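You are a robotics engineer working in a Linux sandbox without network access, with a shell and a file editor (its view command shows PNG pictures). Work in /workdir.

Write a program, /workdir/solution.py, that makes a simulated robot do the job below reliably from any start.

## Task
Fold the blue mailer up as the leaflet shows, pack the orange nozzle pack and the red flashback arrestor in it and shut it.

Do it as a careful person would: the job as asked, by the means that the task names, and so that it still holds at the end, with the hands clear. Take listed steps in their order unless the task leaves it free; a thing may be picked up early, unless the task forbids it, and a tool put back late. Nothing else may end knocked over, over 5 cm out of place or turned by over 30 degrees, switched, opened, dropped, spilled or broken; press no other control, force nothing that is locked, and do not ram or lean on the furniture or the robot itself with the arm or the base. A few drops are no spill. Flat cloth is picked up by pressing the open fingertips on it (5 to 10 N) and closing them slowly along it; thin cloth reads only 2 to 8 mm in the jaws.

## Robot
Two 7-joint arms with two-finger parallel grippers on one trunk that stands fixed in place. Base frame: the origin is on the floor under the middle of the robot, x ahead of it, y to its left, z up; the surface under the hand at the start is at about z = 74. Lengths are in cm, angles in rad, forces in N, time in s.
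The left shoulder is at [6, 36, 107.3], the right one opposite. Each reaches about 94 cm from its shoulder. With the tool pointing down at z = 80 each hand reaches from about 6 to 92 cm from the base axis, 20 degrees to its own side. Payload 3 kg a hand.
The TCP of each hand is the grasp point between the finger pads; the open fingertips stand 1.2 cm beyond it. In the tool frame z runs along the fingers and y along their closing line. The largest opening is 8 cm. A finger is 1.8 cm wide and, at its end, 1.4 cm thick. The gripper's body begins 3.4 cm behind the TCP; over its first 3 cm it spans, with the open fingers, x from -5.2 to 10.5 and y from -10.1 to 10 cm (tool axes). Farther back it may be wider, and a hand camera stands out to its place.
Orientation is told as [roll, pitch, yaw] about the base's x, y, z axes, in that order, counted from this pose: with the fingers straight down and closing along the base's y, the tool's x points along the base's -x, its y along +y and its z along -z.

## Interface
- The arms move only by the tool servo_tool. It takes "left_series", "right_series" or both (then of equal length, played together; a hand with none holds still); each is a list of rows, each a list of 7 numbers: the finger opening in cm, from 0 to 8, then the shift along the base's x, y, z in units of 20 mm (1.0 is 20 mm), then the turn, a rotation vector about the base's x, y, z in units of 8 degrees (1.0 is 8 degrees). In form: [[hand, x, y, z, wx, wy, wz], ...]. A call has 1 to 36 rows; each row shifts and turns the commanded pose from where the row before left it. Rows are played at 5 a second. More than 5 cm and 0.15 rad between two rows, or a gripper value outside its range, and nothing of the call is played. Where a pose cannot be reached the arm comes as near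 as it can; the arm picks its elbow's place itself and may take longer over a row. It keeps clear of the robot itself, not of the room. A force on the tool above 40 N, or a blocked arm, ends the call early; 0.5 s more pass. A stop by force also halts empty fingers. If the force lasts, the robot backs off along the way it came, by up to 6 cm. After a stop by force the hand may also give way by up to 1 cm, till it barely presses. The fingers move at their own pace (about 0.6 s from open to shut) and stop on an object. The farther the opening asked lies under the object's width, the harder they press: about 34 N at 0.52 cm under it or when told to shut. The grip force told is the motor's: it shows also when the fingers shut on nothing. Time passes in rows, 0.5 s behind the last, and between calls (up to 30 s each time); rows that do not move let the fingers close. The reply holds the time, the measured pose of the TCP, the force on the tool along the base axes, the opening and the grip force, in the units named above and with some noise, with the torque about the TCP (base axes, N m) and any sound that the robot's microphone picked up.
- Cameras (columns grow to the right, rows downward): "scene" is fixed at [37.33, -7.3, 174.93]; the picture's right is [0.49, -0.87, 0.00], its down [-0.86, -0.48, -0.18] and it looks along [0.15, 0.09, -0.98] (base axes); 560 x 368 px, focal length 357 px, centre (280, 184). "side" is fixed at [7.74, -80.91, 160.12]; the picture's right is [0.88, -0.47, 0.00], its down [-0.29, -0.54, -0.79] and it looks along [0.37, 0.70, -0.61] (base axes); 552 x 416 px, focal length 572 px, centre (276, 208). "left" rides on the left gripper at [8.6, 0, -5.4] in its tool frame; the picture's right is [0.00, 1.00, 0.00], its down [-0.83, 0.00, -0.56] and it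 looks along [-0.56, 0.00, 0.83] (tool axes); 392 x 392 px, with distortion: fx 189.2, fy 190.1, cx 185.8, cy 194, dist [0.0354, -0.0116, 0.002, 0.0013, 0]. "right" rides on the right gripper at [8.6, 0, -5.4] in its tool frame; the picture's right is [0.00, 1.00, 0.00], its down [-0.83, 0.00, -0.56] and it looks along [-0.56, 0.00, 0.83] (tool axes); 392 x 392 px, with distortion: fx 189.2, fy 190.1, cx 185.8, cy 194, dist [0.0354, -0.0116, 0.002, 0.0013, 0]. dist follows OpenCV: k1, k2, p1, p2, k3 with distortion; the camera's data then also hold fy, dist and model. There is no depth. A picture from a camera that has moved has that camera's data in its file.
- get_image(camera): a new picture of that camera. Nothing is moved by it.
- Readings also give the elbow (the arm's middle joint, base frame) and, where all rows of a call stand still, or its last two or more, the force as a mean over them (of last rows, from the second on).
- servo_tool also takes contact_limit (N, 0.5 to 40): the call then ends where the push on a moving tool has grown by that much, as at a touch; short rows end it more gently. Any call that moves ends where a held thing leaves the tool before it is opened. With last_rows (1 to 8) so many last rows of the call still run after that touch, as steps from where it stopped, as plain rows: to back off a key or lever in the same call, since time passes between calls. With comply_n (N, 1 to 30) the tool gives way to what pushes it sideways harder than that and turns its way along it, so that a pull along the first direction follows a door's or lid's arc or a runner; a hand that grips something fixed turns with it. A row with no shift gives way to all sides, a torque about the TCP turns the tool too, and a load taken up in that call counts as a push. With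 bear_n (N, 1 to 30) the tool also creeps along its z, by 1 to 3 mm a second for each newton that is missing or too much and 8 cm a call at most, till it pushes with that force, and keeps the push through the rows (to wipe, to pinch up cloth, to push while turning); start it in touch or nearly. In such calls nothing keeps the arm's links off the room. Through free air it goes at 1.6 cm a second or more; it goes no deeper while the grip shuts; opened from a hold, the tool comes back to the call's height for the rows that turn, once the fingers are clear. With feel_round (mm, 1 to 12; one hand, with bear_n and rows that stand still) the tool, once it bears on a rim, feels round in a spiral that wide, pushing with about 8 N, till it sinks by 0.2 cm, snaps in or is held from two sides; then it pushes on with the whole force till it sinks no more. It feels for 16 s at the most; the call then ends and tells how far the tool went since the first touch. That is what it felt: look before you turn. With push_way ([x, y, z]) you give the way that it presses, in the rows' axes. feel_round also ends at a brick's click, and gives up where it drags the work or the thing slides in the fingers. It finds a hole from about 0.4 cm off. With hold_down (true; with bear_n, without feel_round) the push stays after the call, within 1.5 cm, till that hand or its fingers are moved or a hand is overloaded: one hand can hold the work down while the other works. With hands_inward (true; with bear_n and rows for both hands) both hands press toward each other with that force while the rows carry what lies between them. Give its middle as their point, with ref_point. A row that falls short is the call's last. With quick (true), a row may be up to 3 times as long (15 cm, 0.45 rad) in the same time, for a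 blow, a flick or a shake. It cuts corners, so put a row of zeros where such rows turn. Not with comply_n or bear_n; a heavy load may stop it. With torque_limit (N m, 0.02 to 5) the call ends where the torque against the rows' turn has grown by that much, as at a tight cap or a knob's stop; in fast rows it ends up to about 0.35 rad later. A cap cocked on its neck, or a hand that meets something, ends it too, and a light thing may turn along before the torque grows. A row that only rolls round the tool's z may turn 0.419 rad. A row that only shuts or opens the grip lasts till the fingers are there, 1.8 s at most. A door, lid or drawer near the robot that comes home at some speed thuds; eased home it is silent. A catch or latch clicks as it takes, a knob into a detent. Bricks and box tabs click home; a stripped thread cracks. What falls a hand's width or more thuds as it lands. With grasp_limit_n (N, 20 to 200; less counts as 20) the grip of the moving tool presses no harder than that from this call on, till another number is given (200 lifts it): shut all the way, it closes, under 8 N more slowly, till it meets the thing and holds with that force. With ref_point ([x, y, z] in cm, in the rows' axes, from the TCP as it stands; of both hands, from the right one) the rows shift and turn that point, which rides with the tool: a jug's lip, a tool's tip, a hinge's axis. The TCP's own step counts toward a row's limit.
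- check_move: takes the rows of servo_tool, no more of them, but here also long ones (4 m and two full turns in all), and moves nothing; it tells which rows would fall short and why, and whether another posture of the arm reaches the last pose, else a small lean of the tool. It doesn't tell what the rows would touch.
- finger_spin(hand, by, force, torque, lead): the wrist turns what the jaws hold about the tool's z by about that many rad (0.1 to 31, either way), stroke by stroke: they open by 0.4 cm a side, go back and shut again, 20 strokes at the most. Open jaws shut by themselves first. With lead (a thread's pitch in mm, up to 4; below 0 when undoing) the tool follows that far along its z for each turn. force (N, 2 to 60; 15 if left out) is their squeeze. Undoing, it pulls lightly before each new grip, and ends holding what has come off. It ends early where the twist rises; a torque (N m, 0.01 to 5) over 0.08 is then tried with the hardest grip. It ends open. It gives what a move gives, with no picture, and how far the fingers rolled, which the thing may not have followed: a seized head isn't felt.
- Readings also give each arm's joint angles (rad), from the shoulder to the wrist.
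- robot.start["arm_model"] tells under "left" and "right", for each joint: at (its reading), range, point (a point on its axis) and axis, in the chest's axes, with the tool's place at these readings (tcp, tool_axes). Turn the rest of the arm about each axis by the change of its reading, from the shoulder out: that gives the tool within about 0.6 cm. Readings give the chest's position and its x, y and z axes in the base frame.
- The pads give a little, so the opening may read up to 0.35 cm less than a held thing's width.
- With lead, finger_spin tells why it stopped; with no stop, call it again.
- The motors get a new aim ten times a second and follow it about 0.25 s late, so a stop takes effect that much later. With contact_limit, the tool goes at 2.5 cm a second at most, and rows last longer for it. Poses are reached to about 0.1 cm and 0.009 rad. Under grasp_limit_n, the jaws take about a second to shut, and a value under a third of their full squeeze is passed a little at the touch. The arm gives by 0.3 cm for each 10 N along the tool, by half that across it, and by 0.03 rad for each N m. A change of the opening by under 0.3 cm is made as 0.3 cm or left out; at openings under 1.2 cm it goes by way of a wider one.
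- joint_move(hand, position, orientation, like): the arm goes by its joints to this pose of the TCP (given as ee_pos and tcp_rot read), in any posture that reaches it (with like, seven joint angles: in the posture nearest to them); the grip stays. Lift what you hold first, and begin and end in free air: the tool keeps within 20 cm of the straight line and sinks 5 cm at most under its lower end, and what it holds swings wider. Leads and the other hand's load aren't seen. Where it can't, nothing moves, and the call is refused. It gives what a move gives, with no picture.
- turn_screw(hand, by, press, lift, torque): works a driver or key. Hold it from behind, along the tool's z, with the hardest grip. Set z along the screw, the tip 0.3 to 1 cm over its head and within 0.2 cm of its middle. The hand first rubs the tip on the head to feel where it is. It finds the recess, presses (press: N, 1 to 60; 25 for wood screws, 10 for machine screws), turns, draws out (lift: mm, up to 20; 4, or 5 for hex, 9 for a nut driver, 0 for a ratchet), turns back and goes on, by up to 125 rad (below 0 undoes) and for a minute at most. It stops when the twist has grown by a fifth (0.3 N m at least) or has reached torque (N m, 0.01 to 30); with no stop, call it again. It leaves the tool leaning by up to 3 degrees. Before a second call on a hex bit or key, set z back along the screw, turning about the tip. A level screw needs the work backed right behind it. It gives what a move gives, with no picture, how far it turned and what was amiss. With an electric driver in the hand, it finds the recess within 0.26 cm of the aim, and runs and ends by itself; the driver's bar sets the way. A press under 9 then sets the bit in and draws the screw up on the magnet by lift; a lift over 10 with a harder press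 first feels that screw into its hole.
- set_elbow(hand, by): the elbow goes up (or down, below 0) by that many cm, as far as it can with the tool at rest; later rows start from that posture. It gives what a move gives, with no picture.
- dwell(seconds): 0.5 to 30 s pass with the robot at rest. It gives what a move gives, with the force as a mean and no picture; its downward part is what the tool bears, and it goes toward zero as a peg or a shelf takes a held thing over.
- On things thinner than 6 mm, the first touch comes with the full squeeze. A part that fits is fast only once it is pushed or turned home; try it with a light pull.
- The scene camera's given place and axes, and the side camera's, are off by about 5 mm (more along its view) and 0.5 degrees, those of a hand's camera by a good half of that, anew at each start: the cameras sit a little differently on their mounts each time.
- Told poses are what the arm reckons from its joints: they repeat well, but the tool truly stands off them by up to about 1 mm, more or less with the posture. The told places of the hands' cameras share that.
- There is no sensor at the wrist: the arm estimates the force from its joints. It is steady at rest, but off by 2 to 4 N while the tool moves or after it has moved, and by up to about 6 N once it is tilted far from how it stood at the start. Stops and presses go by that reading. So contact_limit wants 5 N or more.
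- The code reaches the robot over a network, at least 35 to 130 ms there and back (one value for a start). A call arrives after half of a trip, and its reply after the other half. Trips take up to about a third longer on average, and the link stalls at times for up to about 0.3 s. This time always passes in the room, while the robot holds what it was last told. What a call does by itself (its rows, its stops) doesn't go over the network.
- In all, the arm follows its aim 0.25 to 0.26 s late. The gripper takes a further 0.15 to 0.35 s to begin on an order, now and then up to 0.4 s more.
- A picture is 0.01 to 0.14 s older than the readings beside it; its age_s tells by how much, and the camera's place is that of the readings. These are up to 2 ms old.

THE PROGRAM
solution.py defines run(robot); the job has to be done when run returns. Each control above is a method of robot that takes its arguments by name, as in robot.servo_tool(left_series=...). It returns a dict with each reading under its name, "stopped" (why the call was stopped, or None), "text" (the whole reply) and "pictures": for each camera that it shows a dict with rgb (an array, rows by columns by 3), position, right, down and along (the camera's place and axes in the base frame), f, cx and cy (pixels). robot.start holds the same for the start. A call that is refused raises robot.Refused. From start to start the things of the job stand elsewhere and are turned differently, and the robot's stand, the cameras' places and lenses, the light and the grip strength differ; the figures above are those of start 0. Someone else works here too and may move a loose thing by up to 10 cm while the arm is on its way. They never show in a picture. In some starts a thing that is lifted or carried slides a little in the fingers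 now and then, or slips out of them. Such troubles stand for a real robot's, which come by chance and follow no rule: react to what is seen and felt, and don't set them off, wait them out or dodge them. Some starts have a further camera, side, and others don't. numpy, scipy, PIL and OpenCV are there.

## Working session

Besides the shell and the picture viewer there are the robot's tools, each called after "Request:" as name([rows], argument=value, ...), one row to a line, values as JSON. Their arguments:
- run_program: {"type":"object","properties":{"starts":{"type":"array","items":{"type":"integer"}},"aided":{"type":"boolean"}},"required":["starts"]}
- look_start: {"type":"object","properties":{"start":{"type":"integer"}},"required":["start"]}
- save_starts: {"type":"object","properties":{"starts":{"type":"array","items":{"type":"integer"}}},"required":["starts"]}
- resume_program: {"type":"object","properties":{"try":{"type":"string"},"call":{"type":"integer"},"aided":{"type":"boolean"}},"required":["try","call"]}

Start 0 reads:
clock: 0.0
left_ee_pos: [43.16, 32.12, 104.45]
left_tcp_rot: [0.0, 0.0, 0.0]
left_wrist_force: [0.0, 0.0, 0.0]
left_ft_torque: [0.0, 0.0, 0.0]
left_grip_width: 8.01
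left_grip_force: 0.1
left_joint angles: [0.061, -0.51, 0.042, 2.649, 0.024, 1.002, 0.084]
left_elbow: [-2.32, 36.21, 138.9]
right_ee_pos: [47.83, -8.09, 106.17]
right_tcp_rot: [0.0, 0.0, 0.002]
right_wrist_force: [0.0, 0.0, 0.0]
right_ft_torque: [0.0, 0.0, 0.0]
right_grip_width: 8.01
right_grip_force: 0.1
right_joint angles: [0.485, -0.122, 0.099, 2.236, 0.014, 1.028, 0.576]
right_elbow: [9.39, -33.28, 139.69]
chest position: [-0.0, -0.01, 107.3]
chest axes: [[1.0, 0.0004, 0.0], [-0.0004, 1.0, 0.0], [0.0, 0.0, 1.0]]
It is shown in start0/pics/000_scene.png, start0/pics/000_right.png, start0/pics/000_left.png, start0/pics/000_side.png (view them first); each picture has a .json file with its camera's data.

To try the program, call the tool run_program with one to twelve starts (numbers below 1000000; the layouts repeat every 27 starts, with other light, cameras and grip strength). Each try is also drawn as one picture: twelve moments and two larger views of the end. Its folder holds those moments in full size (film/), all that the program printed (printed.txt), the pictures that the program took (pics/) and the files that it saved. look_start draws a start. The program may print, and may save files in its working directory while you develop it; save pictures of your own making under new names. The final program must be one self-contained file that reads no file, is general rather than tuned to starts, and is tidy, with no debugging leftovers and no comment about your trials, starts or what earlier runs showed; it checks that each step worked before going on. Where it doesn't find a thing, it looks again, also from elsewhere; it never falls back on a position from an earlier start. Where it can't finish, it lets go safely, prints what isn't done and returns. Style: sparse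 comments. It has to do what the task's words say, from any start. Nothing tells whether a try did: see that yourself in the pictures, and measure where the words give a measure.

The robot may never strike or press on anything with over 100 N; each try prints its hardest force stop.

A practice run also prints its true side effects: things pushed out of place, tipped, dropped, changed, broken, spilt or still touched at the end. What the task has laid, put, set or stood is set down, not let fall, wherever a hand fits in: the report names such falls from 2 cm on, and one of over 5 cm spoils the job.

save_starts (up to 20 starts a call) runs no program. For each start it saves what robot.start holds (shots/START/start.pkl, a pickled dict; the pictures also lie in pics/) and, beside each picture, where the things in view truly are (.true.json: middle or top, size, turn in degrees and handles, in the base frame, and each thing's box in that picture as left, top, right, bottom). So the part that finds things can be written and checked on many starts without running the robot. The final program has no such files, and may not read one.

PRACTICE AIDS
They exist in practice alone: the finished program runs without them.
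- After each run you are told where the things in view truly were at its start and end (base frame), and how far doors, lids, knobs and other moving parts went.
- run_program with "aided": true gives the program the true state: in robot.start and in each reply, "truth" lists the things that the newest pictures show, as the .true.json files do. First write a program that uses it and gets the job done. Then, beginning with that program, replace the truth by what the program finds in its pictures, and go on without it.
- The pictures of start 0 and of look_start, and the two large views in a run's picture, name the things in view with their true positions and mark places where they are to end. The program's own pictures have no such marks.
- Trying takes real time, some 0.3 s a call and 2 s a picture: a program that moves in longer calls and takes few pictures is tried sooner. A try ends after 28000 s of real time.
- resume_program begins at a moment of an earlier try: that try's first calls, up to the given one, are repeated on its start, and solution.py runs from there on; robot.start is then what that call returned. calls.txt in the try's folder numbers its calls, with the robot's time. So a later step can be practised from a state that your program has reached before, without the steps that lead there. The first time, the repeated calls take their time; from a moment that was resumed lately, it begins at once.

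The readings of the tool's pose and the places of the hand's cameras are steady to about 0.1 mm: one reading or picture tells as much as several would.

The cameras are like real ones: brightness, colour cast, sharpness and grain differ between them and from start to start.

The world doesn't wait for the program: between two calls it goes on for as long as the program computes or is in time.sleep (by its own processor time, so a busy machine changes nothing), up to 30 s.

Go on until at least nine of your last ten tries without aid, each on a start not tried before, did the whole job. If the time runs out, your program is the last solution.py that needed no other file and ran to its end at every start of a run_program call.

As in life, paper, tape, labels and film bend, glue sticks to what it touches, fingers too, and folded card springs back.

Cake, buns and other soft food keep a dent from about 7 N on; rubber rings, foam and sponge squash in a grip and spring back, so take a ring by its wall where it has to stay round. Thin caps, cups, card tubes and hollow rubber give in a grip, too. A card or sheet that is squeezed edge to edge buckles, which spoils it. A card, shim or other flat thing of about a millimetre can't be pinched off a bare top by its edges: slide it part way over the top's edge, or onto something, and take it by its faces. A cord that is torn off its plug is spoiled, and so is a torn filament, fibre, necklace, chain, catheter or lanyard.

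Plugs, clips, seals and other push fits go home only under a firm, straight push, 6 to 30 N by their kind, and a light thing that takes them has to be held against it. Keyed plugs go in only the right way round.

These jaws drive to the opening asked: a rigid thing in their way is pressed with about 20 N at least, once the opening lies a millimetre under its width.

```bash
cd /workdir; ls -laR . | head -60; nproc; free -g; python3 -V; pip list 2>/dev/null | head -60
```

```text
.:
total 16
drwxr-xr-x  4 agent agent 4096 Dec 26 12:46 .
drwxr-xr-x 22 root  root  4096 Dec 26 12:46 ..
drwxr-xr-x  2 agent agent 4096 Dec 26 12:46 pics
drwxr-xr-x  3 agent agent 4096 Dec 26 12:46 start0

./pics:
total 8
drwxr-xr-x 2 agent agent 4096 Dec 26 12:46 .
drwxr-xr-x 4 agent agent 4096 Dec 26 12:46 ..

./start0:
total 12
drwxr-xr-x 3 agent agent 4096 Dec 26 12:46 .
drwxr-xr-x 4 agent agent 4096 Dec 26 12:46 ..
drwxr-xr-x 2 agent agent 4096 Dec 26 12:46 pics

./start0/pics:
total 1200
drwxr-xr-x 2 agent agent   4096 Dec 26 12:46 .
drwxr-xr-x 3 agent agent   4096 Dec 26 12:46 ..
-rw-r--r-- 1 agent agent    271 Jan  1  1970 000_left.json
-rw-r--r-- 1 agent agent 237545 Jan  1  1970 000_left.png
-rw-r--r-- 1 agent agent    271 Jan  1  1970 000_right.json
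-rw-r--r-- 1 agent agent 241757 Jan  1  1970 000_right.png
-rw-r--r-- 1 agent agent    195 Jan  1  1970 000_scene.json
-rw-r--r-- 1 agent agent 339515 Jan  1  1970 000_scene.png
-rw-r--r-- 1 agent agent    195 Jan  1  1970 000_side.json
-rw-r--r-- 1 agent agent 380902 Jan  1  1970 000_side.png
2
               total        used        free      shared  buff/cache   available
Mem:               3           0           3           0           0           3
Swap:              0           0           0
Python 3.13.15
```

View /workdir/start0/pics/000_scene.png

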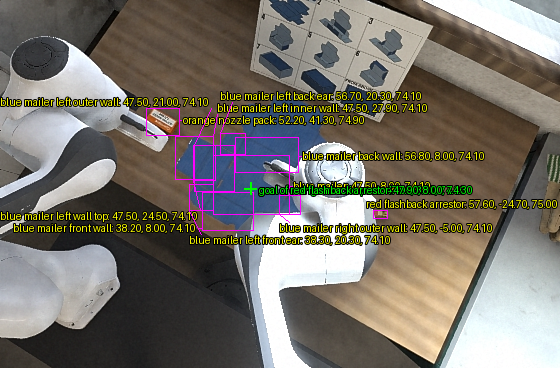

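View /workdir/start0/pics/000_right.png

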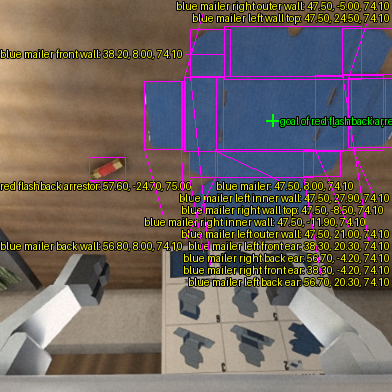

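View /workdir/start0/pics/000_left.png

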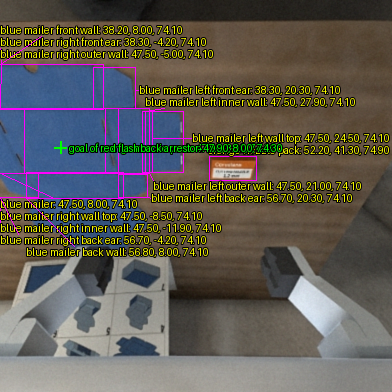

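View /workdir/start0/pics/000_side.png

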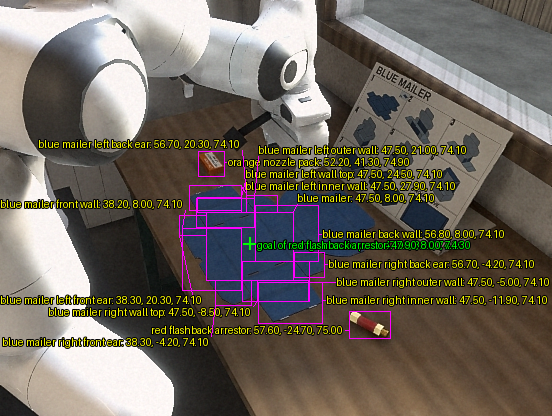

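Request:
save_starts(starts=[0,1,2,3,4,5,6,7,8,9,10,11,12,13,14,15,16,17,18,19])

```text
shots/0: start.pkl, pics/000_scene.true.json, pics/000_right.true.json, pics/000_left.true.json, pics/000_side.true.json
shots/1: start.pkl, pics/000_scene.true.json, pics/000_right.true.json, pics/000_left.true.json, pics/000_side.true.json
shots/2: start.pkl, pics/000_scene.true.json, pics/000_right.true.json, pics/000_left.true.json, pics/000_side.true.json
shots/3: start.pkl, pics/000_scene.true.json, pics/000_right.true.json, pics/000_left.true.json, pics/000_side.true.json
shots/4: start.pkl, pics/000_scene.true.json, pics/000_right.true.json, pics/000_left.true.json, pics/000_side.true.json
shots/5: start.pkl, pics/000_scene.true.json, pics/000_right.true.json, pics/000_left.true.json, pics/000_side.true.json
shots/6: start.pkl, pics/000_scene.true.json, pics/000_right.true.json, pics/000_left.true.json, pics/000_side.true.json
shots/7: start.pkl, pics/000_scene.true.json, pics/000_right.true.json, pics/000_left.true.json, pics/000_side.true.json
shots/8: start.pkl, pics/000_scene.true.json, pics/000_right.true.json, pics/000_left.true.json, pics/000_side.true.json
shots/9: start.pkl, pics/000_scene.true.json, pics/000_right.true.json, pics/000_left.true.json, pics/000_side.true.json
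shots/10: start.pkl, pics/000_scene.true.json, pics/000_right.true.json, pics/000_left.true.json, pics/000_side.true.json
shots/11: start.pkl, pics/000_scene.true.json, pics/000_right.true.json, pics/000_left.true.json, pics/000_side.true.json
shots/12: start.pkl, pics/000_scene.true.json, pics/000_right.true.json, pics/000_left.true.json, pics/000_side.true.json
shots/13: start.pkl, pics/000_scene.true.json, pics/000_right.true.json, pics/000_left.true.json, pics/000_side.true.json
shots/14: start.pkl, pics/000_scene.true.json, pics/000_right.true.json, pics/000_left.true.json, pics/000_side.true.json
shots/15: start.pkl, pics/000_scene.true.json, pics/000_right.true.json, pics/000_left.true.json, pics/000_side.true.json
shots/16: start.pkl, pics/000_scene.true.json, pics/000_right.true.json, pics/000_left.true.json, pics/000_side.true.json
shots/17: start.pkl, pics/000_scene.true.json, pics/000_right.true.json, pics/000_left.true.json, pics/000_side.true.json
shots/18: start.pkl, pics/000_scene.true.json, pics/000_right.true.json, pics/000_left.true.json, pics/000_side.true.json
shots/19: start.pkl, pics/000_scene.true.json, pics/000_right.true.json, pics/000_left.true.json, pics/000_side.true.json
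```

```bash
cd /workdir; cat start0/pics/*.json; python3 -c "
import numpy, scipy, cv2, PIL; print(numpy.__version__, scipy.__version__, cv2.__version__, PIL.__version__)
import importlib
for m in ['matplotlib','mujoco','sklearn','skimage','torch','numba']:
    try:
        importlib.import_module(m); print(m,'ok')
    except Exception as e: print(m,'no')
"
```

```text
{"position": [34.54, 32.02, 109.93], "right": [0.0001, 1.0, -0.0008], "down": [0.8266, 0.0004, 0.5628], "along": [0.5628, -0.0008, -0.8266], "f": 189.2, "cx": 185.8, "cy": 194.0, "fy": 190.1, "dist": [0.0354, -0.0116, 0.002, 0.0013, 0], "model": "radial", "age_s": 0.043}{"position": [39.12, -8.15, 111.62], "right": [-0.0016, 1.0, -0.0013], "down": [0.8267, 0.002, 0.5626], "along": [0.5626, -0.0002, -0.8267], "f": 189.2, "cx": 185.8, "cy": 194.0, "fy": 190.1, "dist": [0.0354, -0.0116, 0.002, 0.0013, 0], "model": "radial", "age_s": 0.051}{"position": [37.33, -7.3, 174.93], "right": [0.4858, -0.8741, 0.0], "down": [-0.8605, -0.4783, -0.1754], "along": [0.1533, 0.0852, -0.9845], "f": 357.4, "cx": 280.0, "cy": 184.0, "age_s": 0.055}{"position": [7.74, -80.91, 160.12], "right": [0.8843, -0.467, 0.0], "down": [-0.2866, -0.5426, -0.7896], "along": [0.3687, 0.6982, -0.6136], "f": 571.5, "cx": 276.0, "cy": 208.0, "age_s": 0.044}2.3.5 1.16.1 4.12.0 12.3.0
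matplotlib no
mujoco ok
sklearn no
skimage no
torch no
numba no
```

Request:
save_starts(starts=[20,21,22,23,24,25,26])

```text
shots/20: start.pkl, pics/000_scene.true.json, pics/000_right.true.json, pics/000_left.true.json, pics/000_side.true.json
shots/21: start.pkl, pics/000_scene.true.json, pics/000_right.true.json, pics/000_left.true.json, pics/000_side.true.json
shots/22: start.pkl, pics/000_scene.true.json, pics/000_right.true.json, pics/000_left.true.json, pics/000_side.true.json
shots/23: start.pkl, pics/000_scene.true.json, pics/000_right.true.json, pics/000_left.true.json, pics/000_side.true.json
shots/24: start.pkl, pics/000_scene.true.json, pics/000_right.true.json, pics/000_left.true.json, pics/000_side.true.json
shots/25: start.pkl, pics/000_scene.true.json, pics/000_right.true.json, pics/000_left.true.json, pics/000_side.true.json
shots/26: start.pkl, pics/000_scene.true.json, pics/000_right.true.json, pics/000_left.true.json, pics/000_side.true.json
```

```bash
cd /workdir; ls shots/0 shots/0/pics; python3 -c "
import pickle, json
s=pickle.load(open('shots/0/start.pkl','rb'))
for k,v in s.items():
    if k=='pictures':
        for c,p in v.items(): print(c,{a:(b if a!='rgb' else b.shape) for a,b in p.items()})
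    else: print(k,v)
print()
for t in json.load(open('shots/0/pics/000_side.true.json')): print(t)
"
```

```text
shots/0:
pics
start.pkl

shots/0/pics:
000_left.json
000_left.png
000_left.true.json
000_right.json
000_right.png
000_right.true.json
000_scene.json
000_scene.png
000_scene.true.json
000_side.json
000_side.png
000_side.true.json
stopped None
text clock: 0.0
left_ee_pos: [43.16, 32.12, 104.45]
left_tcp_rot: [0.0, 0.0, 0.0]
left_wrist_force: [0.0, 0.0, 0.0]
left_ft_torque: [0.0, 0.0, 0.0]
left_grip_width: 8.01
left_grip_force: 0.1
left_joint angles: [0.061, -0.51, 0.042, 2.649, 0.024, 1.002, 0.084]
left_elbow: [-2.32, 36.21, 138.9]
right_ee_pos: [47.83, -8.09, 106.17]
right_tcp_rot: [0.0, 0.0, 0.002]
right_wrist_force: [0.0, 0.0, 0.0]
right_ft_torque: [0.0, 0.0, 0.0]
right_grip_width: 8.01
right_grip_force: 0.1
right_joint angles: [0.485, -0.122, 0.099, 2.236, 0.014, 1.028, 0.576]
right_elbow: [9.39, -33.28, 139.69]
chest position: [-0.0, -0.01, 107.3]
chest axes: [[1.0, 0.0004, 0.0], [-0.0004, 1.0, 0.0], [0.0, 0.0, 1.0]]
clock 0.0
left_ee_pos [43.16, 32.12, 104.45]
left_tcp_rot [0.0, 0.0, 0.0]
left_wrist_force [0.0, 0.0, 0.0]
left_ft_torque [0.0, 0.0, 0.0]
left_grip_width 8.01
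left_grip_force 0.1
left_joint angles [0.061, -0.51, 0.042, 2.649, 0.024, 1.002, 0.084]
left_elbow [-2.32, 36.21, 138.9]
right_ee_pos [47.83, -8.09, 106.17]
right_tcp_rot [0.0, 0.0, 0.002]
right_wrist_force [0.0, 0.0, 0.0]
right_ft_torque [0.0, 0.0, 0.0]
right_grip_width 8.01
right_grip_force 0.1
right_joint angles [0.485, -0.122, 0.099, 2.236, 0.014, 1.028, 0.576]
right_elbow [9.39, -33.28, 139.69]
chest position [-0.0, -0.01, 107.3]
chest axes [[1.0, 0.0004, 0.0], [-0.0004, 1.0, 0.0], [0.0, 0.0, 1.0]]
scene {'position': array([ 37.33,  -7.3 , 174.93]), 'right': array([ 0.4858, -0.8741,  0.    ]), 'down': array([-0.8605, -0.4783, -0.1754]), 'along': array([ 0.1533,  0.0852, -0.9845]), 'f': 357.4, 'cx': 280.0, 'cy': 184.0, 'age_s': 0.055, 'rgb': (368, 560, 3)}
right {'position': array([ 39.12,  -8.15, 111.62]), 'right': array([-0.0016,  1.    , -0.0013]), 'down': array([0.8267, 0.002 , 0.5626]), 'along': array([ 5.626e-01, -2.000e-04, -8.267e-01]), 'f': 189.2, 'cx': 185.8, 'cy': 194.0, 'fy': 190.1, 'dist': array([ 0.0354, -0.0116,  0.002 ,  0.0013,  0.    ]), 'model': 'radial', 'age_s': 0.051, 'rgb': (392, 392, 3)}
left {'position': array([ 34.54,  32.02, 109.93]), 'right': array([ 1.e-04,  1.e+00, -8.e-04]), 'down': array([8.266e-01, 4.000e-04, 5.628e-01]), 'along': array([ 5.628e-01, -8.000e-04, -8.266e-01]), 'f': 189.2, 'cx': 185.8, 'cy': 194.0, 'fy': 190.1, 'dist': array([ 0.0354, -0.0116,  0.002 ,  0.0013,  0.    ]), 'model': 'radial', 'age_s': 0.043, 'rgb': (392, 392, 3)}
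side {'position': array([  7.74, -80.91, 160.12]), 'right': array([ 0.8843, -0.467 ,  0.    ]), 'down': array([-0.2866, -0.5426, -0.7896]), 'along': array([ 0.3687,  0.6982, -0.6136]), 'f': 571.5, 'cx': 276.0, 'cy': 208.0, 'age_s': 0.044, 'rgb': (416, 552, 3)}
arm_model {'left': {'at': [0.06074, -0.51033, 0.04224, 2.64958, 0.02461, 1.00199, 0.08447], 'range': [[-2.86234, 2.86234], [-1.72788, 1.72788], [-2.86234, 2.86234], [0.10472, 3.03687], [-2.86234, 2.86234], [-0.57596, 3.12414], [-3.64774, 2.07694]], 'point': [[6.0, 36.0, 0.0], [6.0, 36.0, 0.0], [-9.41, 36.94, 27.57], [-2.25, 36.15, 31.6], [34.4, 32.84, 17.87], [34.4, 32.84, 17.87], [43.17, 32.1, 7.17]], 'axis': [[0.0, 0.0, -1.0], [0.0608, 0.9982, 0.0], [0.4875, -0.0297, -0.8726], [0.0975, 0.995, 0.0207], [-0.8396, 0.0711, 0.5385], [0.0843, 0.9964, -0.0001], [-0.0001, 0.0001, 1.0]], 'slides': [False, False, False, False, False, False, False], 'tcp': [43.17, 32.1, -2.83], 'tool_axes': [[-1.0, 0.0, -0.0001], [0.0, 1.0, -0.0001], [0.0001, -0.0001, -1.0]]}, 'right': {'at': [0.48607, -0.12287, 0.09966, 2.23629, 0.01379, 1.02765, 0.57631], 'range': [[-2.86234, 2.86234], [-1.72788, 1.72788], [-2.86234, 2.86234], [0.10472, 3.03687], [-2.86234, 2.86234], [-0.57596, 3.12414], [-3.64774, 2.07694]], 'point': [[6.0, -36.0, 0.0], [6.0, -36.0, 0.0], [2.58, -37.81, 31.36], [9.4, -33.28, 32.37], [40.44, -12.9, 19.58], [40.44, -12.9, 19.58], [47.82, -8.1, 8.88]], 'axis': [[0.0, 0.0, 1.0], [-0.4672, 0.8842, 0.0], [-0.1083, -0.0572, 0.9925], [-0.5521, 0.8337, -0.0122], [0.7171, 0.4674, -0.517], [-0.5462, 0.8377, -0.0003], [0.0, -0.0004, -1.0]], 'slides': [False, False, False, False, False, False, False], 'tcp': [47.82, -8.1, -1.12], 'tool_axes': [[-1.0, -0.0015, 0.0], [-0.0015, 1.0, -0.0004], [0.0, -0.0004, -1.0]]}}

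time_s
things
```

```bash
cd /workdir; python3 -c "
import pickle, json
for c in ['side','scene']:
  for t in json.load(open(f'shots/0/pics/000_{c}.true.json'))['things']: print(t)
  print()
"
mkdir -p viz; python3 -c "
import cv2
for c in ['scene','side','left','right']:
    im=cv2.imread(f'shots/0/pics/000_{c}.png'); cv2.imwrite(f'viz/s0_{c}.png',cv2.resize(im,None,fx=2.5,fy=2.5,interpolation=cv2.INTER_CUBIC))
"
```

```text
{'name': 'blue mailer', 'centre': [47.5, 8.0, 74.1], 'size': [19.6, 12.3, 0.3], 'yaw': -90.0, 'tilt': 0, 'foot_top_z': [74.0, 74.3], 'box': [206, 212, 293, 280]}
{'name': 'orange nozzle pack', 'centre': [52.2, 41.3, 74.9], 'size': [8.5, 4.2, 1.9], 'yaw': 89.0, 'tilt': 0, 'foot_top_z': [74.0, 75.9], 'box': [198, 151, 224, 176]}
{'name': 'blue mailer inside', 'top': [47.9, 8.0, 74.3], 'size': [15.2, 9.6], 'yaw': -90.0}
{'name': 'red flashback arrestor', 'centre': [57.6, -24.7, 75.0], 'size': [7.9, 2.2, 1.9], 'yaw': -64.0, 'tilt': 0, 'foot_top_z': [74.0, 75.9], 'box': [349, 311, 390, 338]}
{'name': 'blue mailer left inner wall', 'centre': [47.5, 27.9, 74.1], 'handles': [[47.5, 30.3, 74.1]], 'moves': 'turns', 'axis': [1.0, 0.0, 0.0], 'pivot': [47.5, 24.8, 74.1], 'now': 0.0, 'shut_open': [90.0, 0.0], 'box': [189, 185, 241, 210]}
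{'name': 'blue mailer left wall top', 'centre': [47.5, 24.5, 74.1], 'moves': 'turns', 'axis': [1.0, 0.0, 0.0], 'pivot': [47.5, 24.1, 74.1], 'now': 0.0, 'shut_open': [90.0, 0.0], 'box': [197, 197, 241, 212]}
{'name': 'blue mailer right wall top', 'centre': [47.5, -8.5, 74.1], 'moves': 'turns', 'axis': [-1.0, 0.0, 0.0], 'pivot': [47.5, -8.1, 74.1], 'now': 0.0, 'shut_open': [90.0, 0.0], 'box': [257, 280, 308, 301]}
{'name': 'blue mailer right outer wall', 'centre': [47.5, -5.0, 74.1], 'moves': 'turns', 'axis': [-1.0, 0.0, 0.0], 'pivot': [47.5, -1.8, 74.1], 'now': 0.0, 'shut_open': [90.0, 0.0], 'box': [242, 261, 309, 301]}
{'name': 'blue mailer right inner wall', 'centre': [47.5, -11.9, 74.1], 'handles': [[47.5, -14.2, 74.1]], 'moves': 'turns', 'axis': [-1.0, 0.0, 0.0], 'pivot': [47.5, -8.8, 74.1], 'now': 0.0, 'shut_open': [90.0, 0.0], 'box': [258, 282, 322, 323]}
{'name': 'blue mailer left outer wall', 'centre': [47.5, 21.0, 74.1], 'moves': 'turns', 'axis': [1.0, 0.0, 0.0], 'pivot': [47.5, 17.8, 74.1], 'now': 0.0, 'shut_open': [90.0, 0.0], 'box': [196, 198, 254, 227]}
{'name': 'blue mailer left front ear', 'centre': [38.3, 20.3, 74.1], 'handles': [[38.7, 22.5, 74.1]], 'moves': 'turns', 'axis': [1.0, 0.0, 0.0], 'pivot': [38.1, 17.5, 74.1], 'now': -0.0, 'shut_open': [90.0, 0.0], 'box': [179, 215, 206, 235]}
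{'name': 'blue mailer right back ear', 'centre': [56.7, -4.2, 74.1], 'handles': [[56.3, -6.4, 74.1]], 'moves': 'turns', 'axis': [-1.0, 0.0, 0.0], 'pivot': [56.9, -1.5, 74.1], 'now': 0.0, 'shut_open': [90.0, 0.0], 'box': [294, 252, 324, 277]}
{'name': 'blue mailer right front ear', 'centre': [38.3, -4.2, 74.1], 'handles': [[38.7, -6.4, 74.1]], 'moves': 'turns', 'axis': [-1.0, 0.0, 0.0], 'pivot': [38.1, -1.5, 74.1], 'now': -0.0, 'shut_open': [90.0, 0.0], 'box': [215, 280, 251, 305]}
{'name': 'blue mailer left back ear', 'centre': [56.7, 20.3, 74.1], 'handles': [[56.3, 22.5, 74.1]], 'moves': 'turns', 'axis': [1.0, 0.0, 0.0], 'pivot': [56.9, 17.5, 74.1], 'now': 0.0, 'shut_open': [90.0, 0.0], 'box': [246, 195, 277, 212]}
{'name': 'blue mailer back wall', 'centre': [56.8, 8.0, 74.1], 'moves': 'turns', 'axis': [0.0, -1.0, 0.0], 'pivot': [53.6, 8.0, 74.1], 'now': -0.0, 'shut_open': [90.0, 0.0], 'box': [255, 205, 318, 261]}
{'name': 'blue mailer front wall', 'centre': [38.2, 8.0, 74.1], 'moves': 'turns', 'axis': [0.0, 1.0, 0.0], 'pivot': [41.3, 8.0, 74.1], 'now': 0.0, 'shut_open': [90.0, 0.0], 'box': [182, 228, 241, 290]}

{'name': 'blue mailer', 'centre': [47.5, 8.0, 74.1], 'size': [19.6, 12.3, 0.3], 'yaw': -90.0, 'tilt': 0, 'foot_top_z': [74.0, 74.3], 'box': [213, 155, 289, 214]}
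{'name': 'orange nozzle pack', 'centre': [52.2, 41.3, 74.9], 'size': [8.5, 4.2, 1.9], 'yaw': 89.0, 'tilt': 0, 'foot_top_z': [74.0, 75.9], 'box': [146, 108, 179, 135]}
{'name': 'blue mailer inside', 'top': [47.9, 8.0, 74.3], 'size': [15.2, 9.6], 'yaw': -90.0}
{'name': 'red flashback arrestor', 'centre': [57.6, -24.7, 75.0], 'size': [7.9, 2.2, 1.9], 'yaw': -64.0, 'tilt': 0, 'foot_top_z': [74.0, 75.9], 'box': [373, 210, 387, 218]}
{'name': 'blue mailer left inner wall', 'centre': [47.5, 27.9, 74.1], 'handles': [[47.5, 30.3, 74.1]], 'moves': 'turns', 'axis': [1.0, 0.0, 0.0], 'pivot': [47.5, 24.8, 74.1], 'now': 0.0, 'shut_open': [90.0, 0.0], 'box': [175, 136, 213, 179]}
{'name': 'blue mailer left wall top', 'centre': [47.5, 24.5, 74.1], 'moves': 'turns', 'axis': [1.0, 0.0, 0.0], 'pivot': [47.5, 24.1, 74.1], 'now': 0.0, 'shut_open': [90.0, 0.0], 'box': [193, 145, 215, 180]}
{'name': 'blue mailer right wall top', 'centre': [47.5, -8.5, 74.1], 'moves': 'turns', 'axis': [-1.0, 0.0, 0.0], 'pivot': [47.5, -8.1, 74.1], 'now': 0.0, 'shut_open': [90.0, 0.0]}
{'name': 'blue mailer right outer wall', 'centre': [47.5, -5.0, 74.1], 'moves': 'turns', 'axis': [-1.0, 0.0, 0.0], 'pivot': [47.5, -1.8, 74.1], 'now': 0.0, 'shut_open': [90.0, 0.0], 'box': [279, 195, 300, 214]}
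{'name': 'blue mailer right inner wall', 'centre': [47.5, -11.9, 74.1], 'handles': [[47.5, -14.2, 74.1]], 'moves': 'turns', 'axis': [-1.0, 0.0, 0.0], 'pivot': [47.5, -8.8, 74.1], 'now': 0.0, 'shut_open': [90.0, 0.0]}
{'name': 'blue mailer left outer wall', 'centre': [47.5, 21.0, 74.1], 'moves': 'turns', 'axis': [1.0, 0.0, 0.0], 'pivot': [47.5, 17.8, 74.1], 'now': 0.0, 'shut_open': [90.0, 0.0], 'box': [194, 145, 234, 191]}
{'name': 'blue mailer left front ear', 'centre': [38.3, 20.3, 74.1], 'handles': [[38.7, 22.5, 74.1]], 'moves': 'turns', 'axis': [1.0, 0.0, 0.0], 'pivot': [38.1, 17.5, 74.1], 'now': -0.0, 'shut_open': [90.0, 0.0], 'box': [189, 184, 213, 210]}
{'name': 'blue mailer right back ear', 'centre': [56.7, -4.2, 74.1], 'handles': [[56.3, -6.4, 74.1]], 'moves': 'turns', 'axis': [-1.0, 0.0, 0.0], 'pivot': [56.9, -1.5, 74.1], 'now': 0.0, 'shut_open': [90.0, 0.0]}
{'name': 'blue mailer right front ear', 'centre': [38.3, -4.2, 74.1], 'handles': [[38.7, -6.4, 74.1]], 'moves': 'turns', 'axis': [-1.0, 0.0, 0.0], 'pivot': [38.1, -1.5, 74.1], 'now': -0.0, 'shut_open': [90.0, 0.0]}
{'name': 'blue mailer left back ear', 'centre': [56.7, 20.3, 74.1], 'handles': [[56.3, 22.5, 74.1]], 'moves': 'turns', 'axis': [1.0, 0.0, 0.0], 'pivot': [56.9, 17.5, 74.1], 'now': 0.0, 'shut_open': [90.0, 0.0], 'box': [220, 133, 245, 154]}
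{'name': 'blue mailer back wall', 'centre': [56.8, 8.0, 74.1], 'moves': 'turns', 'axis': [0.0, -1.0, 0.0], 'pivot': [53.6, 8.0, 74.1], 'now': -0.0, 'shut_open': [90.0, 0.0], 'box': [235, 137, 298, 172]}
{'name': 'blue mailer front wall', 'centre': [38.2, 8.0, 74.1], 'moves': 'turns', 'axis': [0.0, 1.0, 0.0], 'pivot': [41.3, 8.0, 74.1], 'now': 0.0, 'shut_open': [90.0, 0.0], 'box': [202, 192, 253, 230]}
```

View /workdir/viz/s0_side.png

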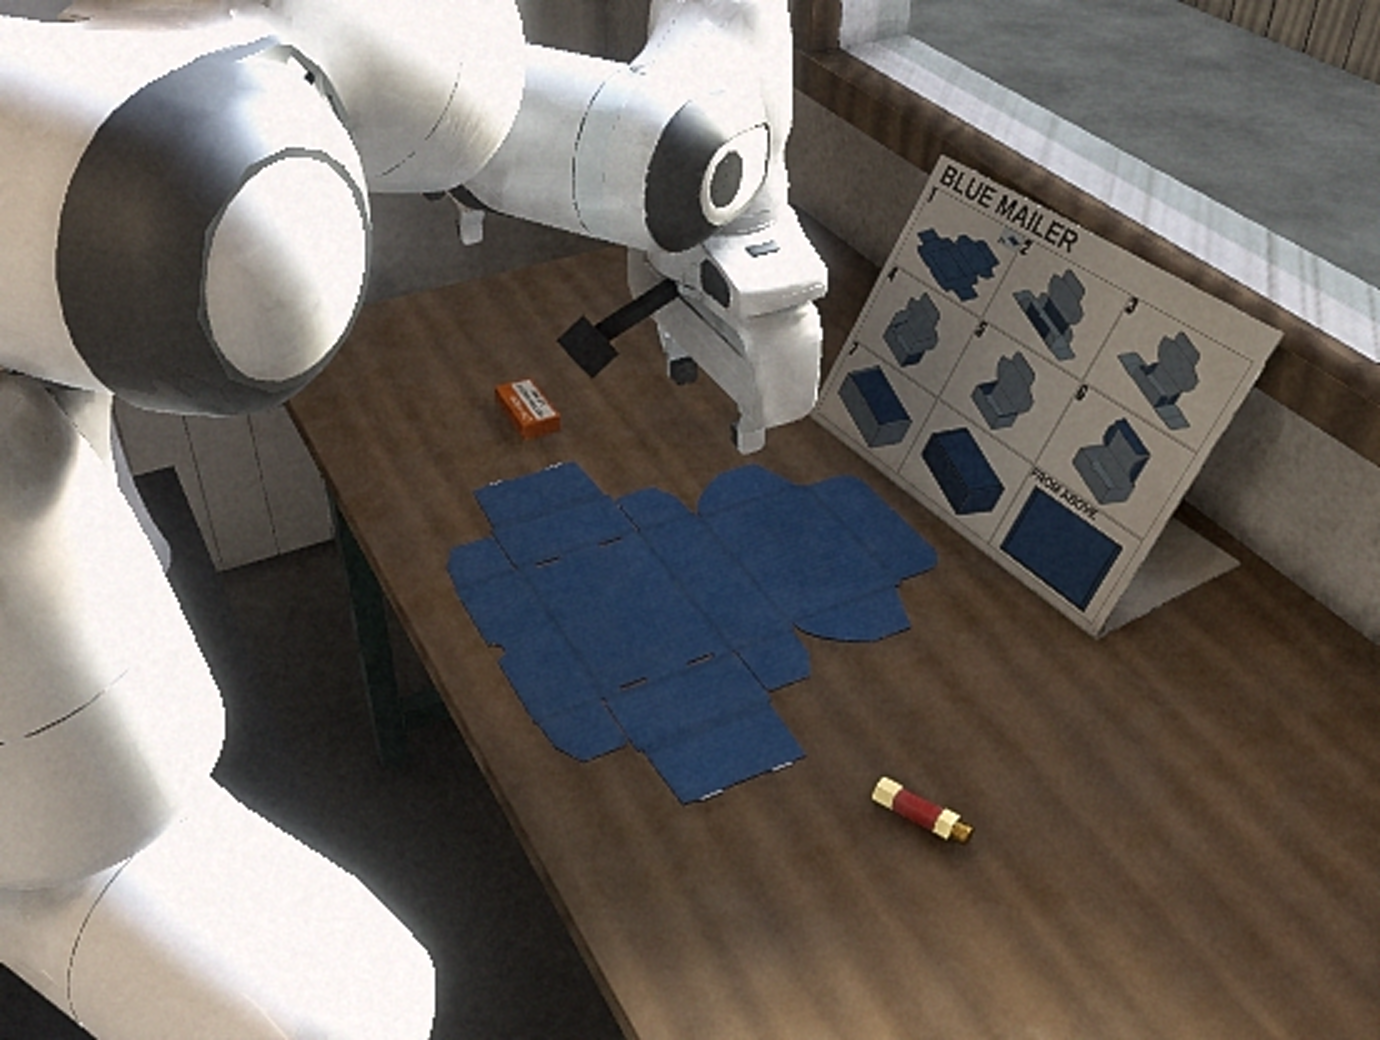

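View /workdir/viz/s0_right.png

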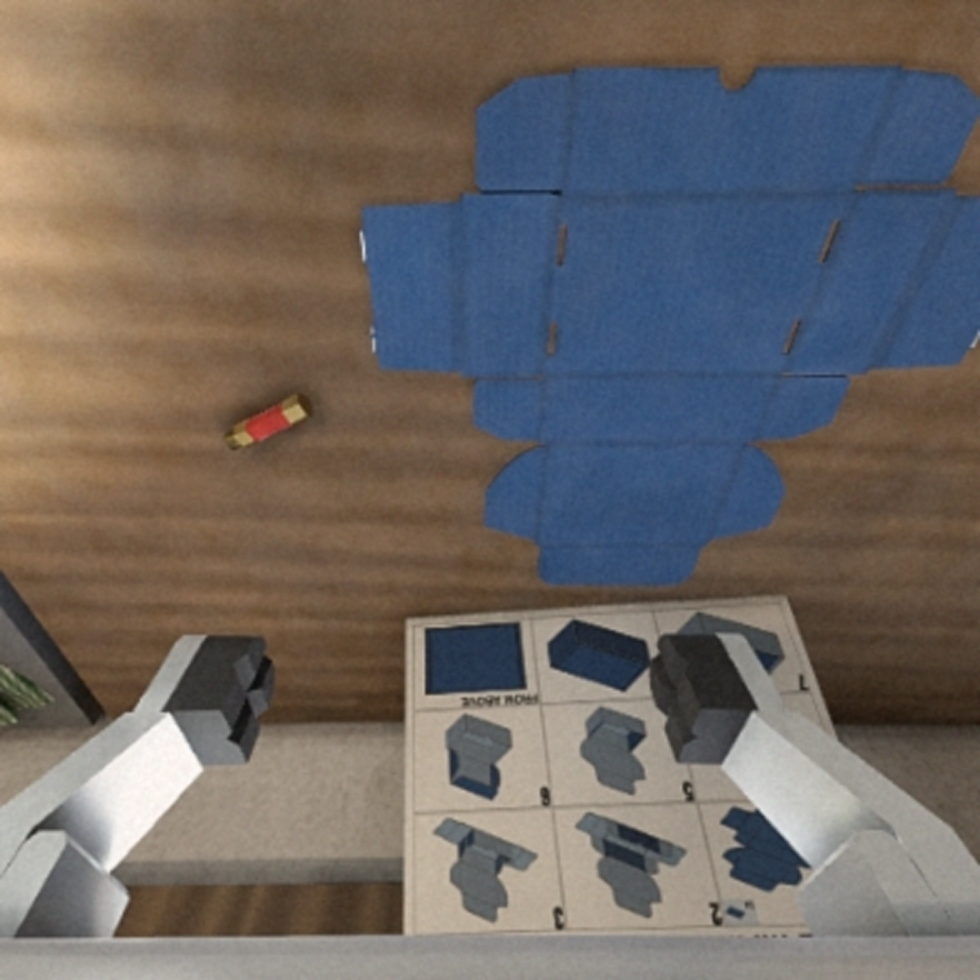

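View /workdir/viz/s0_scene.png

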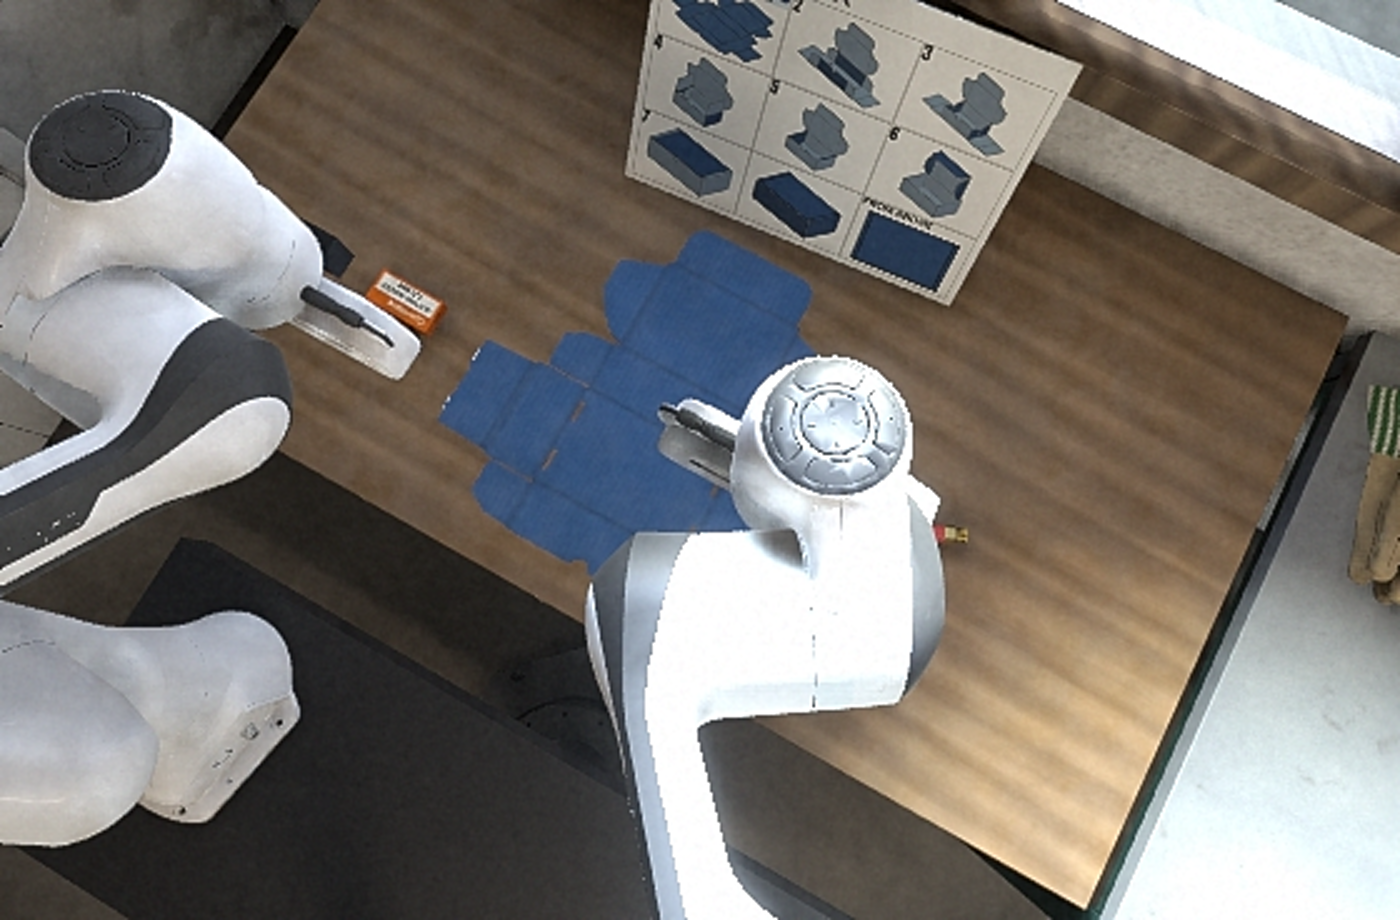

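```bash
cd /workdir; cat > tr.py <<'E'
import json,glob,pickle
def truth(s):
    d={}
    for f in glob.glob(f'shots/{s}/pics/*.true.json'):
        for t in json.load(open(f))['things']: d[t['name']]=t
    return d
if __name__=='__main__':
  for s in range(27):
    d=truth(s); st=pickle.load(open(f'shots/{s}/start.pkl','rb'))
    print(s,[ (k,d[k].get('centre',d[k].get('top')),d[k]['size'],d[k]['yaw']) for k in d if 'size' in d[k] and 'inside' not in k], list(st['pictures']), st['chest position'], st['chest axes'][0])
E
python3 tr.py; python3 -c "
from tr import *
names=set()
for s in range(27): names|=set(truth(s))
print(names)"
python3 -c "
import cv2,numpy as np
for k in range(3):
  ims=[cv2.imread(f'shots/{s}/pics/000_scene.png') for s in range(9*k,9*k+9)]
  ims=[cv2.resize(i,(560,368)) for i in ims]
  cv2.imwrite(f'viz/all{k}.png',np.vstack([np.hstack(ims[i:i+3]) for i in (0,3,6)]))
"
```

```text
0 [('blue mailer', [47.5, 8.0, 74.1], [19.6, 12.3, 0.3], -90.0), ('orange nozzle pack', [52.2, 41.3, 74.9], [8.5, 4.2, 1.9], 89.0), ('red flashback arrestor', [57.6, -24.7, 75.0], [7.9, 2.2, 1.9], -64.0)] ['scene', 'right', 'left', 'side'] [-0.0, -0.01, 107.3] [1.0, 0.0004, 0.0]
1 [('blue mailer', [52.5, 3.0, 74.1], [19.6, 12.3, 0.3], -90.0), ('orange nozzle pack', [58.3, 38.3, 74.9], [8.5, 4.2, 1.9], 61.0), ('red flashback arrestor', [61.6, -29.1, 75.0], [7.9, 2.2, 1.9], 119.0)] ['scene', 'right', 'left', 'side'] [0.01, 0.01, 107.3] [1.0, 0.0004, 0.0]
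2 [('blue mailer', [52.5, -2.0, 74.1], [19.6, 12.3, 0.3], -90.0), ('orange nozzle pack', [61.8, 35.2, 74.9], [8.5, 4.2, 1.9], -107.0), ('red flashback arrestor', [59.8, -30.4, 75.0], [7.9, 2.2, 1.9], -170.0)] ['scene', 'right', 'left', 'side'] [0.0, 0.01, 107.3] [1.0, 0.0, 0.0]
3 [('blue mailer', [47.5, 8.0, 74.1], [19.6, 12.3, 0.3], -90.0), ('orange nozzle pack', [55.3, 45.9, 74.9], [8.5, 4.2, 1.9], 146.0), ('red flashback arrestor', [54.7, -21.5, 75.0], [7.9, 2.2, 1.9], -62.0)] ['scene', 'right', 'left', 'side'] [0.0, -0.01, 107.3] [1.0, 0.0004, 0.0]
4 [('blue mailer', [52.5, 8.0, 74.1], [19.6, 12.3, 0.3], -90.0), ('orange nozzle pack', [59.8, 42.3, 74.9], [8.5, 4.2, 1.9], 6.0), ('red flashback arrestor', [60.8, -25.4, 75.0], [7.9, 2.2, 1.9], 156.0)] ['scene', 'right', 'left', 'side'] [-0.0, -0.01, 107.32] [1.0, 0.0, 0.0]
5 [('blue mailer', [52.5, 3.0, 74.1], [19.6, 12.3, 0.3], -90.0), ('orange nozzle pack', [58.6, 35.6, 74.9], [8.5, 4.2, 1.9], -95.0), ('red flashback arrestor', [62.5, -33.0, 75.0], [7.9, 2.2, 1.9], 137.0)] ['scene', 'right', 'left', 'side'] [-0.03, 0.02, 107.29] [1.0, 0.0004, 0.0]
6 [('blue mailer', [57.5, 3.0, 74.1], [19.6, 12.3, 0.3], -90.0), ('orange nozzle pack', [66.1, 37.2, 74.9], [8.5, 4.2, 1.9], -114.0), ('red flashback arrestor', [68.0, -31.0, 75.0], [7.9, 2.2, 1.9], 50.0)] ['scene', 'right', 'left', 'side'] [0.01, -0.0, 107.3] [1.0, 0.0, 0.0]
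7 [('blue mailer', [57.5, 8.0, 74.1], [19.6, 12.3, 0.3], -90.0), ('orange nozzle pack', [63.2, 45.4, 74.9], [8.5, 4.2, 1.9], -151.0), ('red flashback arrestor', [65.4, -21.4, 75.0], [7.9, 2.2, 1.9], 17.0)] ['scene', 'right', 'left', 'side'] [-0.01, 0.01, 107.31] [1.0, 0.0004, 0.0]
8 [('blue mailer', [57.5, 8.0, 74.1], [19.6, 12.3, 0.3], -90.0), ('orange nozzle pack', [63.2, 42.5, 74.9], [8.5, 4.2, 1.9], 72.0), ('red flashback arrestor', [63.7, -29.0, 75.0], [7.9, 2.2, 1.9], -111.0)] ['scene', 'right', 'left', 'side'] [0.01, -0.02, 107.3] [1.0, 0.0004, 0.0]
9 [('blue mailer', [52.5, -2.0, 74.1], [19.6, 12.3, 0.3], -90.0), ('orange nozzle pack', [57.5, 35.9, 74.9], [8.5, 4.2, 1.9], 31.0), ('red flashback arrestor', [61.8, -31.5, 75.0], [7.9, 2.2, 1.9], -169.0)] ['scene', 'right', 'left', 'side'] [-0.01, 0.0, 107.31] [1.0, 0.0004, 0.0]
10 [('blue mailer', [52.5, -2.0, 74.1], [19.6, 12.3, 0.3], -90.0), ('orange nozzle pack', [61.9, 35.4, 74.9], [8.5, 4.2, 1.9], 32.0), ('red flashback arrestor', [58.1, -40.1, 75.0], [7.9, 2.2, 1.9], -107.0)] ['scene', 'right', 'left', 'side'] [-0.01, -0.01, 107.31] [1.0, 0.0004, 0.0]
11 [('blue mailer', [52.5, 8.0, 74.1], [19.6, 12.3, 0.3], -90.0), ('orange nozzle pack', [59.2, 41.4, 74.9], [8.5, 4.2, 1.9], 6.0), ('red flashback arrestor', [62.7, -22.8, 75.0], [7.9, 2.2, 1.9], -110.0)] ['scene', 'right', 'left', 'side'] [-0.0, -0.01, 107.31] [1.0, 0.0, 0.0]
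12 [('blue mailer', [53.3, 8.1, 74.1], [19.6, 12.3, 0.3], -90.0), ('orange nozzle pack', [60.6, 40.2, 74.9], [8.5, 4.2, 1.9], 165.0), ('red flashback arrestor', [63.0, -29.8, 75.0], [7.9, 2.2, 1.9], -168.0)] ['scene', 'right', 'left', 'side'] [-0.02, -0.0, 107.3] [1.0, 0.0004, 0.0]
13 [('blue mailer', [52.5, 8.0, 74.1], [19.6, 12.3, 0.3], -90.0), ('orange nozzle pack', [58.2, 45.4, 74.9], [8.5, 4.2, 1.9], -33.0), ('red flashback arrestor', [62.9, -29.1, 75.0], [7.9, 2.2, 1.9], -24.0)] ['scene', 'right', 'left', 'side'] [0.0, 0.0, 107.3] [1.0, 0.0004, 0.0]
14 [('blue mailer', [57.5, 8.0, 74.1], [19.6, 12.3, 0.3], -90.0), ('orange nozzle pack', [67.6, 44.5, 74.9], [8.5, 4.2, 1.9], 163.0), ('red flashback arrestor', [66.4, -24.9, 75.0], [7.9, 2.2, 1.9], -104.0)] ['scene', 'right', 'left', 'side'] [-0.01, -0.01, 107.29] [1.0, 0.0004, 0.0]
15 [('blue mailer', [52.5, 3.0, 74.1], [19.6, 12.3, 0.3], -90.0), ('orange nozzle pack', [62.2, 40.4, 74.9], [8.5, 4.2, 1.9], -94.0), ('red flashback arrestor', [63.3, -30.4, 75.0], [7.9, 2.2, 1.9], 146.0)] ['scene', 'right', 'left', 'side'] [0.0, 0.01, 107.31] [1.0, 0.0004, 0.0]
16 [('blue mailer', [47.5, 8.0, 74.1], [19.6, 12.3, 0.3], -90.0), ('orange nozzle pack', [54.0, 41.2, 74.9], [8.5, 4.2, 1.9], -80.0), ('red flashback arrestor', [55.1, -21.2, 75.0], [7.9, 2.2, 1.9], 40.0)] ['scene', 'right', 'left', 'side'] [0.0, -0.01, 107.32] [1.0, 0.0, 0.0]
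17 [('blue mailer', [52.5, -2.0, 74.1], [19.6, 12.3, 0.3], -90.0), ('orange nozzle pack', [56.9, 33.8, 74.9], [8.5, 4.2, 1.9], 147.0), ('red flashback arrestor', [60.2, -34.4, 75.0], [7.9, 2.2, 1.9], 78.0)] ['scene', 'right', 'left', 'side'] [-0.0, -0.01, 107.3] [1.0, 0.0004, 0.0]
18 [('blue mailer', [52.5, 3.0, 74.1], [19.6, 12.3, 0.3], -90.0), ('orange nozzle pack', [58.1, 36.4, 74.9], [8.5, 4.2, 1.9], -8.0), ('red flashback arrestor', [63.4, -32.6, 75.0], [7.9, 2.2, 1.9], -84.0)] ['scene', 'right', 'left', 'side'] [-0.02, -0.01, 107.31] [1.0, 0.0, 0.0]
19 [('blue mailer', [48.4, -4.2, 74.1], [19.6, 12.3, 0.3], -90.0), ('orange nozzle pack', [55.2, 39.2, 74.9], [8.5, 4.2, 1.9], -119.0), ('red flashback arrestor', [55.1, -27.3, 75.0], [7.9, 2.2, 1.9], -128.0)] ['scene', 'right', 'left', 'side'] [0.0, 0.01, 107.31] [1.0, 0.0004, 0.0]
20 [('blue mailer', [57.5, 8.0, 74.1], [19.6, 12.3, 0.3], -90.0), ('orange nozzle pack', [64.6, 45.7, 74.9], [8.5, 4.2, 1.9], 86.0), ('red flashback arrestor', [67.4, -21.1, 75.0], [7.9, 2.2, 1.9], 42.0)] ['scene', 'right', 'left', 'side'] [0.01, -0.0, 107.31] [1.0, 0.0004, 0.0]
21 [('blue mailer', [52.5, -2.0, 74.1], [19.6, 12.3, 0.3], -90.0), ('orange nozzle pack', [62.0, 35.9, 74.9], [8.5, 4.2, 1.9], -88.0), ('red flashback arrestor', [62.1, -32.7, 75.0], [7.9, 2.2, 1.9], -21.0)] ['scene', 'right', 'left', 'side'] [-0.0, -0.01, 107.3] [1.0, 0.0004, 0.0]
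22 [('blue mailer', [57.7, 0.0, 74.1], [19.6, 12.3, 0.3], -89.0), ('orange nozzle pack', [64.1, 37.2, 74.9], [8.5, 4.2, 1.9], 180.0), ('red flashback arrestor', [64.1, -31.4, 75.0], [7.9, 2.2, 1.9], 71.0)] ['scene', 'right', 'left', 'side'] [-0.0, 0.0, 107.3] [1.0, 0.0004, 0.0]
23 [('blue mailer', [52.5, -2.0, 74.1], [19.6, 12.3, 0.3], -90.0), ('orange nozzle pack', [61.8, 31.5, 74.9], [8.5, 4.2, 1.9], 51.0), ('red flashback arrestor', [60.3, -34.2, 75.0], [7.9, 2.2, 1.9], -148.0)] ['scene', 'right', 'left', 'side'] [-0.0, -0.0, 107.29] [1.0, 0.0004, 0.0]
24 [('blue mailer', [57.5, 13.0, 74.1], [19.6, 12.3, 0.3], -90.0), ('orange nozzle pack', [66.2, 44.3, 74.9], [8.5, 4.2, 1.9], 162.0), ('red flashback arrestor', [66.0, -15.8, 75.0], [7.9, 2.2, 1.9], -77.0)] ['scene', 'right', 'left', 'side'] [-0.0, -0.01, 107.28] [1.0, 0.0004, 0.0]
25 [('blue mailer', [52.5, 8.0, 74.1], [19.6, 12.3, 0.3], -90.0), ('orange nozzle pack', [63.4, 44.5, 74.9], [8.5, 4.2, 1.9], 55.0), ('red flashback arrestor', [61.0, -26.5, 75.0], [7.9, 2.2, 1.9], 43.0)] ['scene', 'right', 'left', 'side'] [-0.01, -0.03, 107.3] [1.0, 0.0, 0.0]
26 [('blue mailer', [52.5, -2.0, 74.1], [19.6, 12.3, 0.3], -90.0), ('orange nozzle pack', [61.6, 33.5, 74.9], [8.5, 4.2, 1.9], -31.0), ('red flashback arrestor', [62.3, -34.1, 75.0], [7.9, 2.2, 1.9], -14.0)] ['scene', 'right', 'left', 'side'] [-0.02, 0.0, 107.29] [1.0, 0.0, 0.0]
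{'blue mailer lid', 'blue mailer left wall top', 'blue mailer tuck flap', 'blue mailer left outer wall', 'blue mailer', 'blue mailer inside', 'blue mailer right front ear', 'orange nozzle pack', 'blue mailer back wall', 'red flashback arrestor', 'blue mailer right back ear', 'blue mailer right outer wall', 'blue mailer left front ear', 'blue mailer right lid wing', 'blue mailer left lid wing', 'blue mailer right wall top', 'blue mailer left back ear', 'blue mailer right inner wall', 'blue mailer front wall', 'blue mailer left inner wall'}
```

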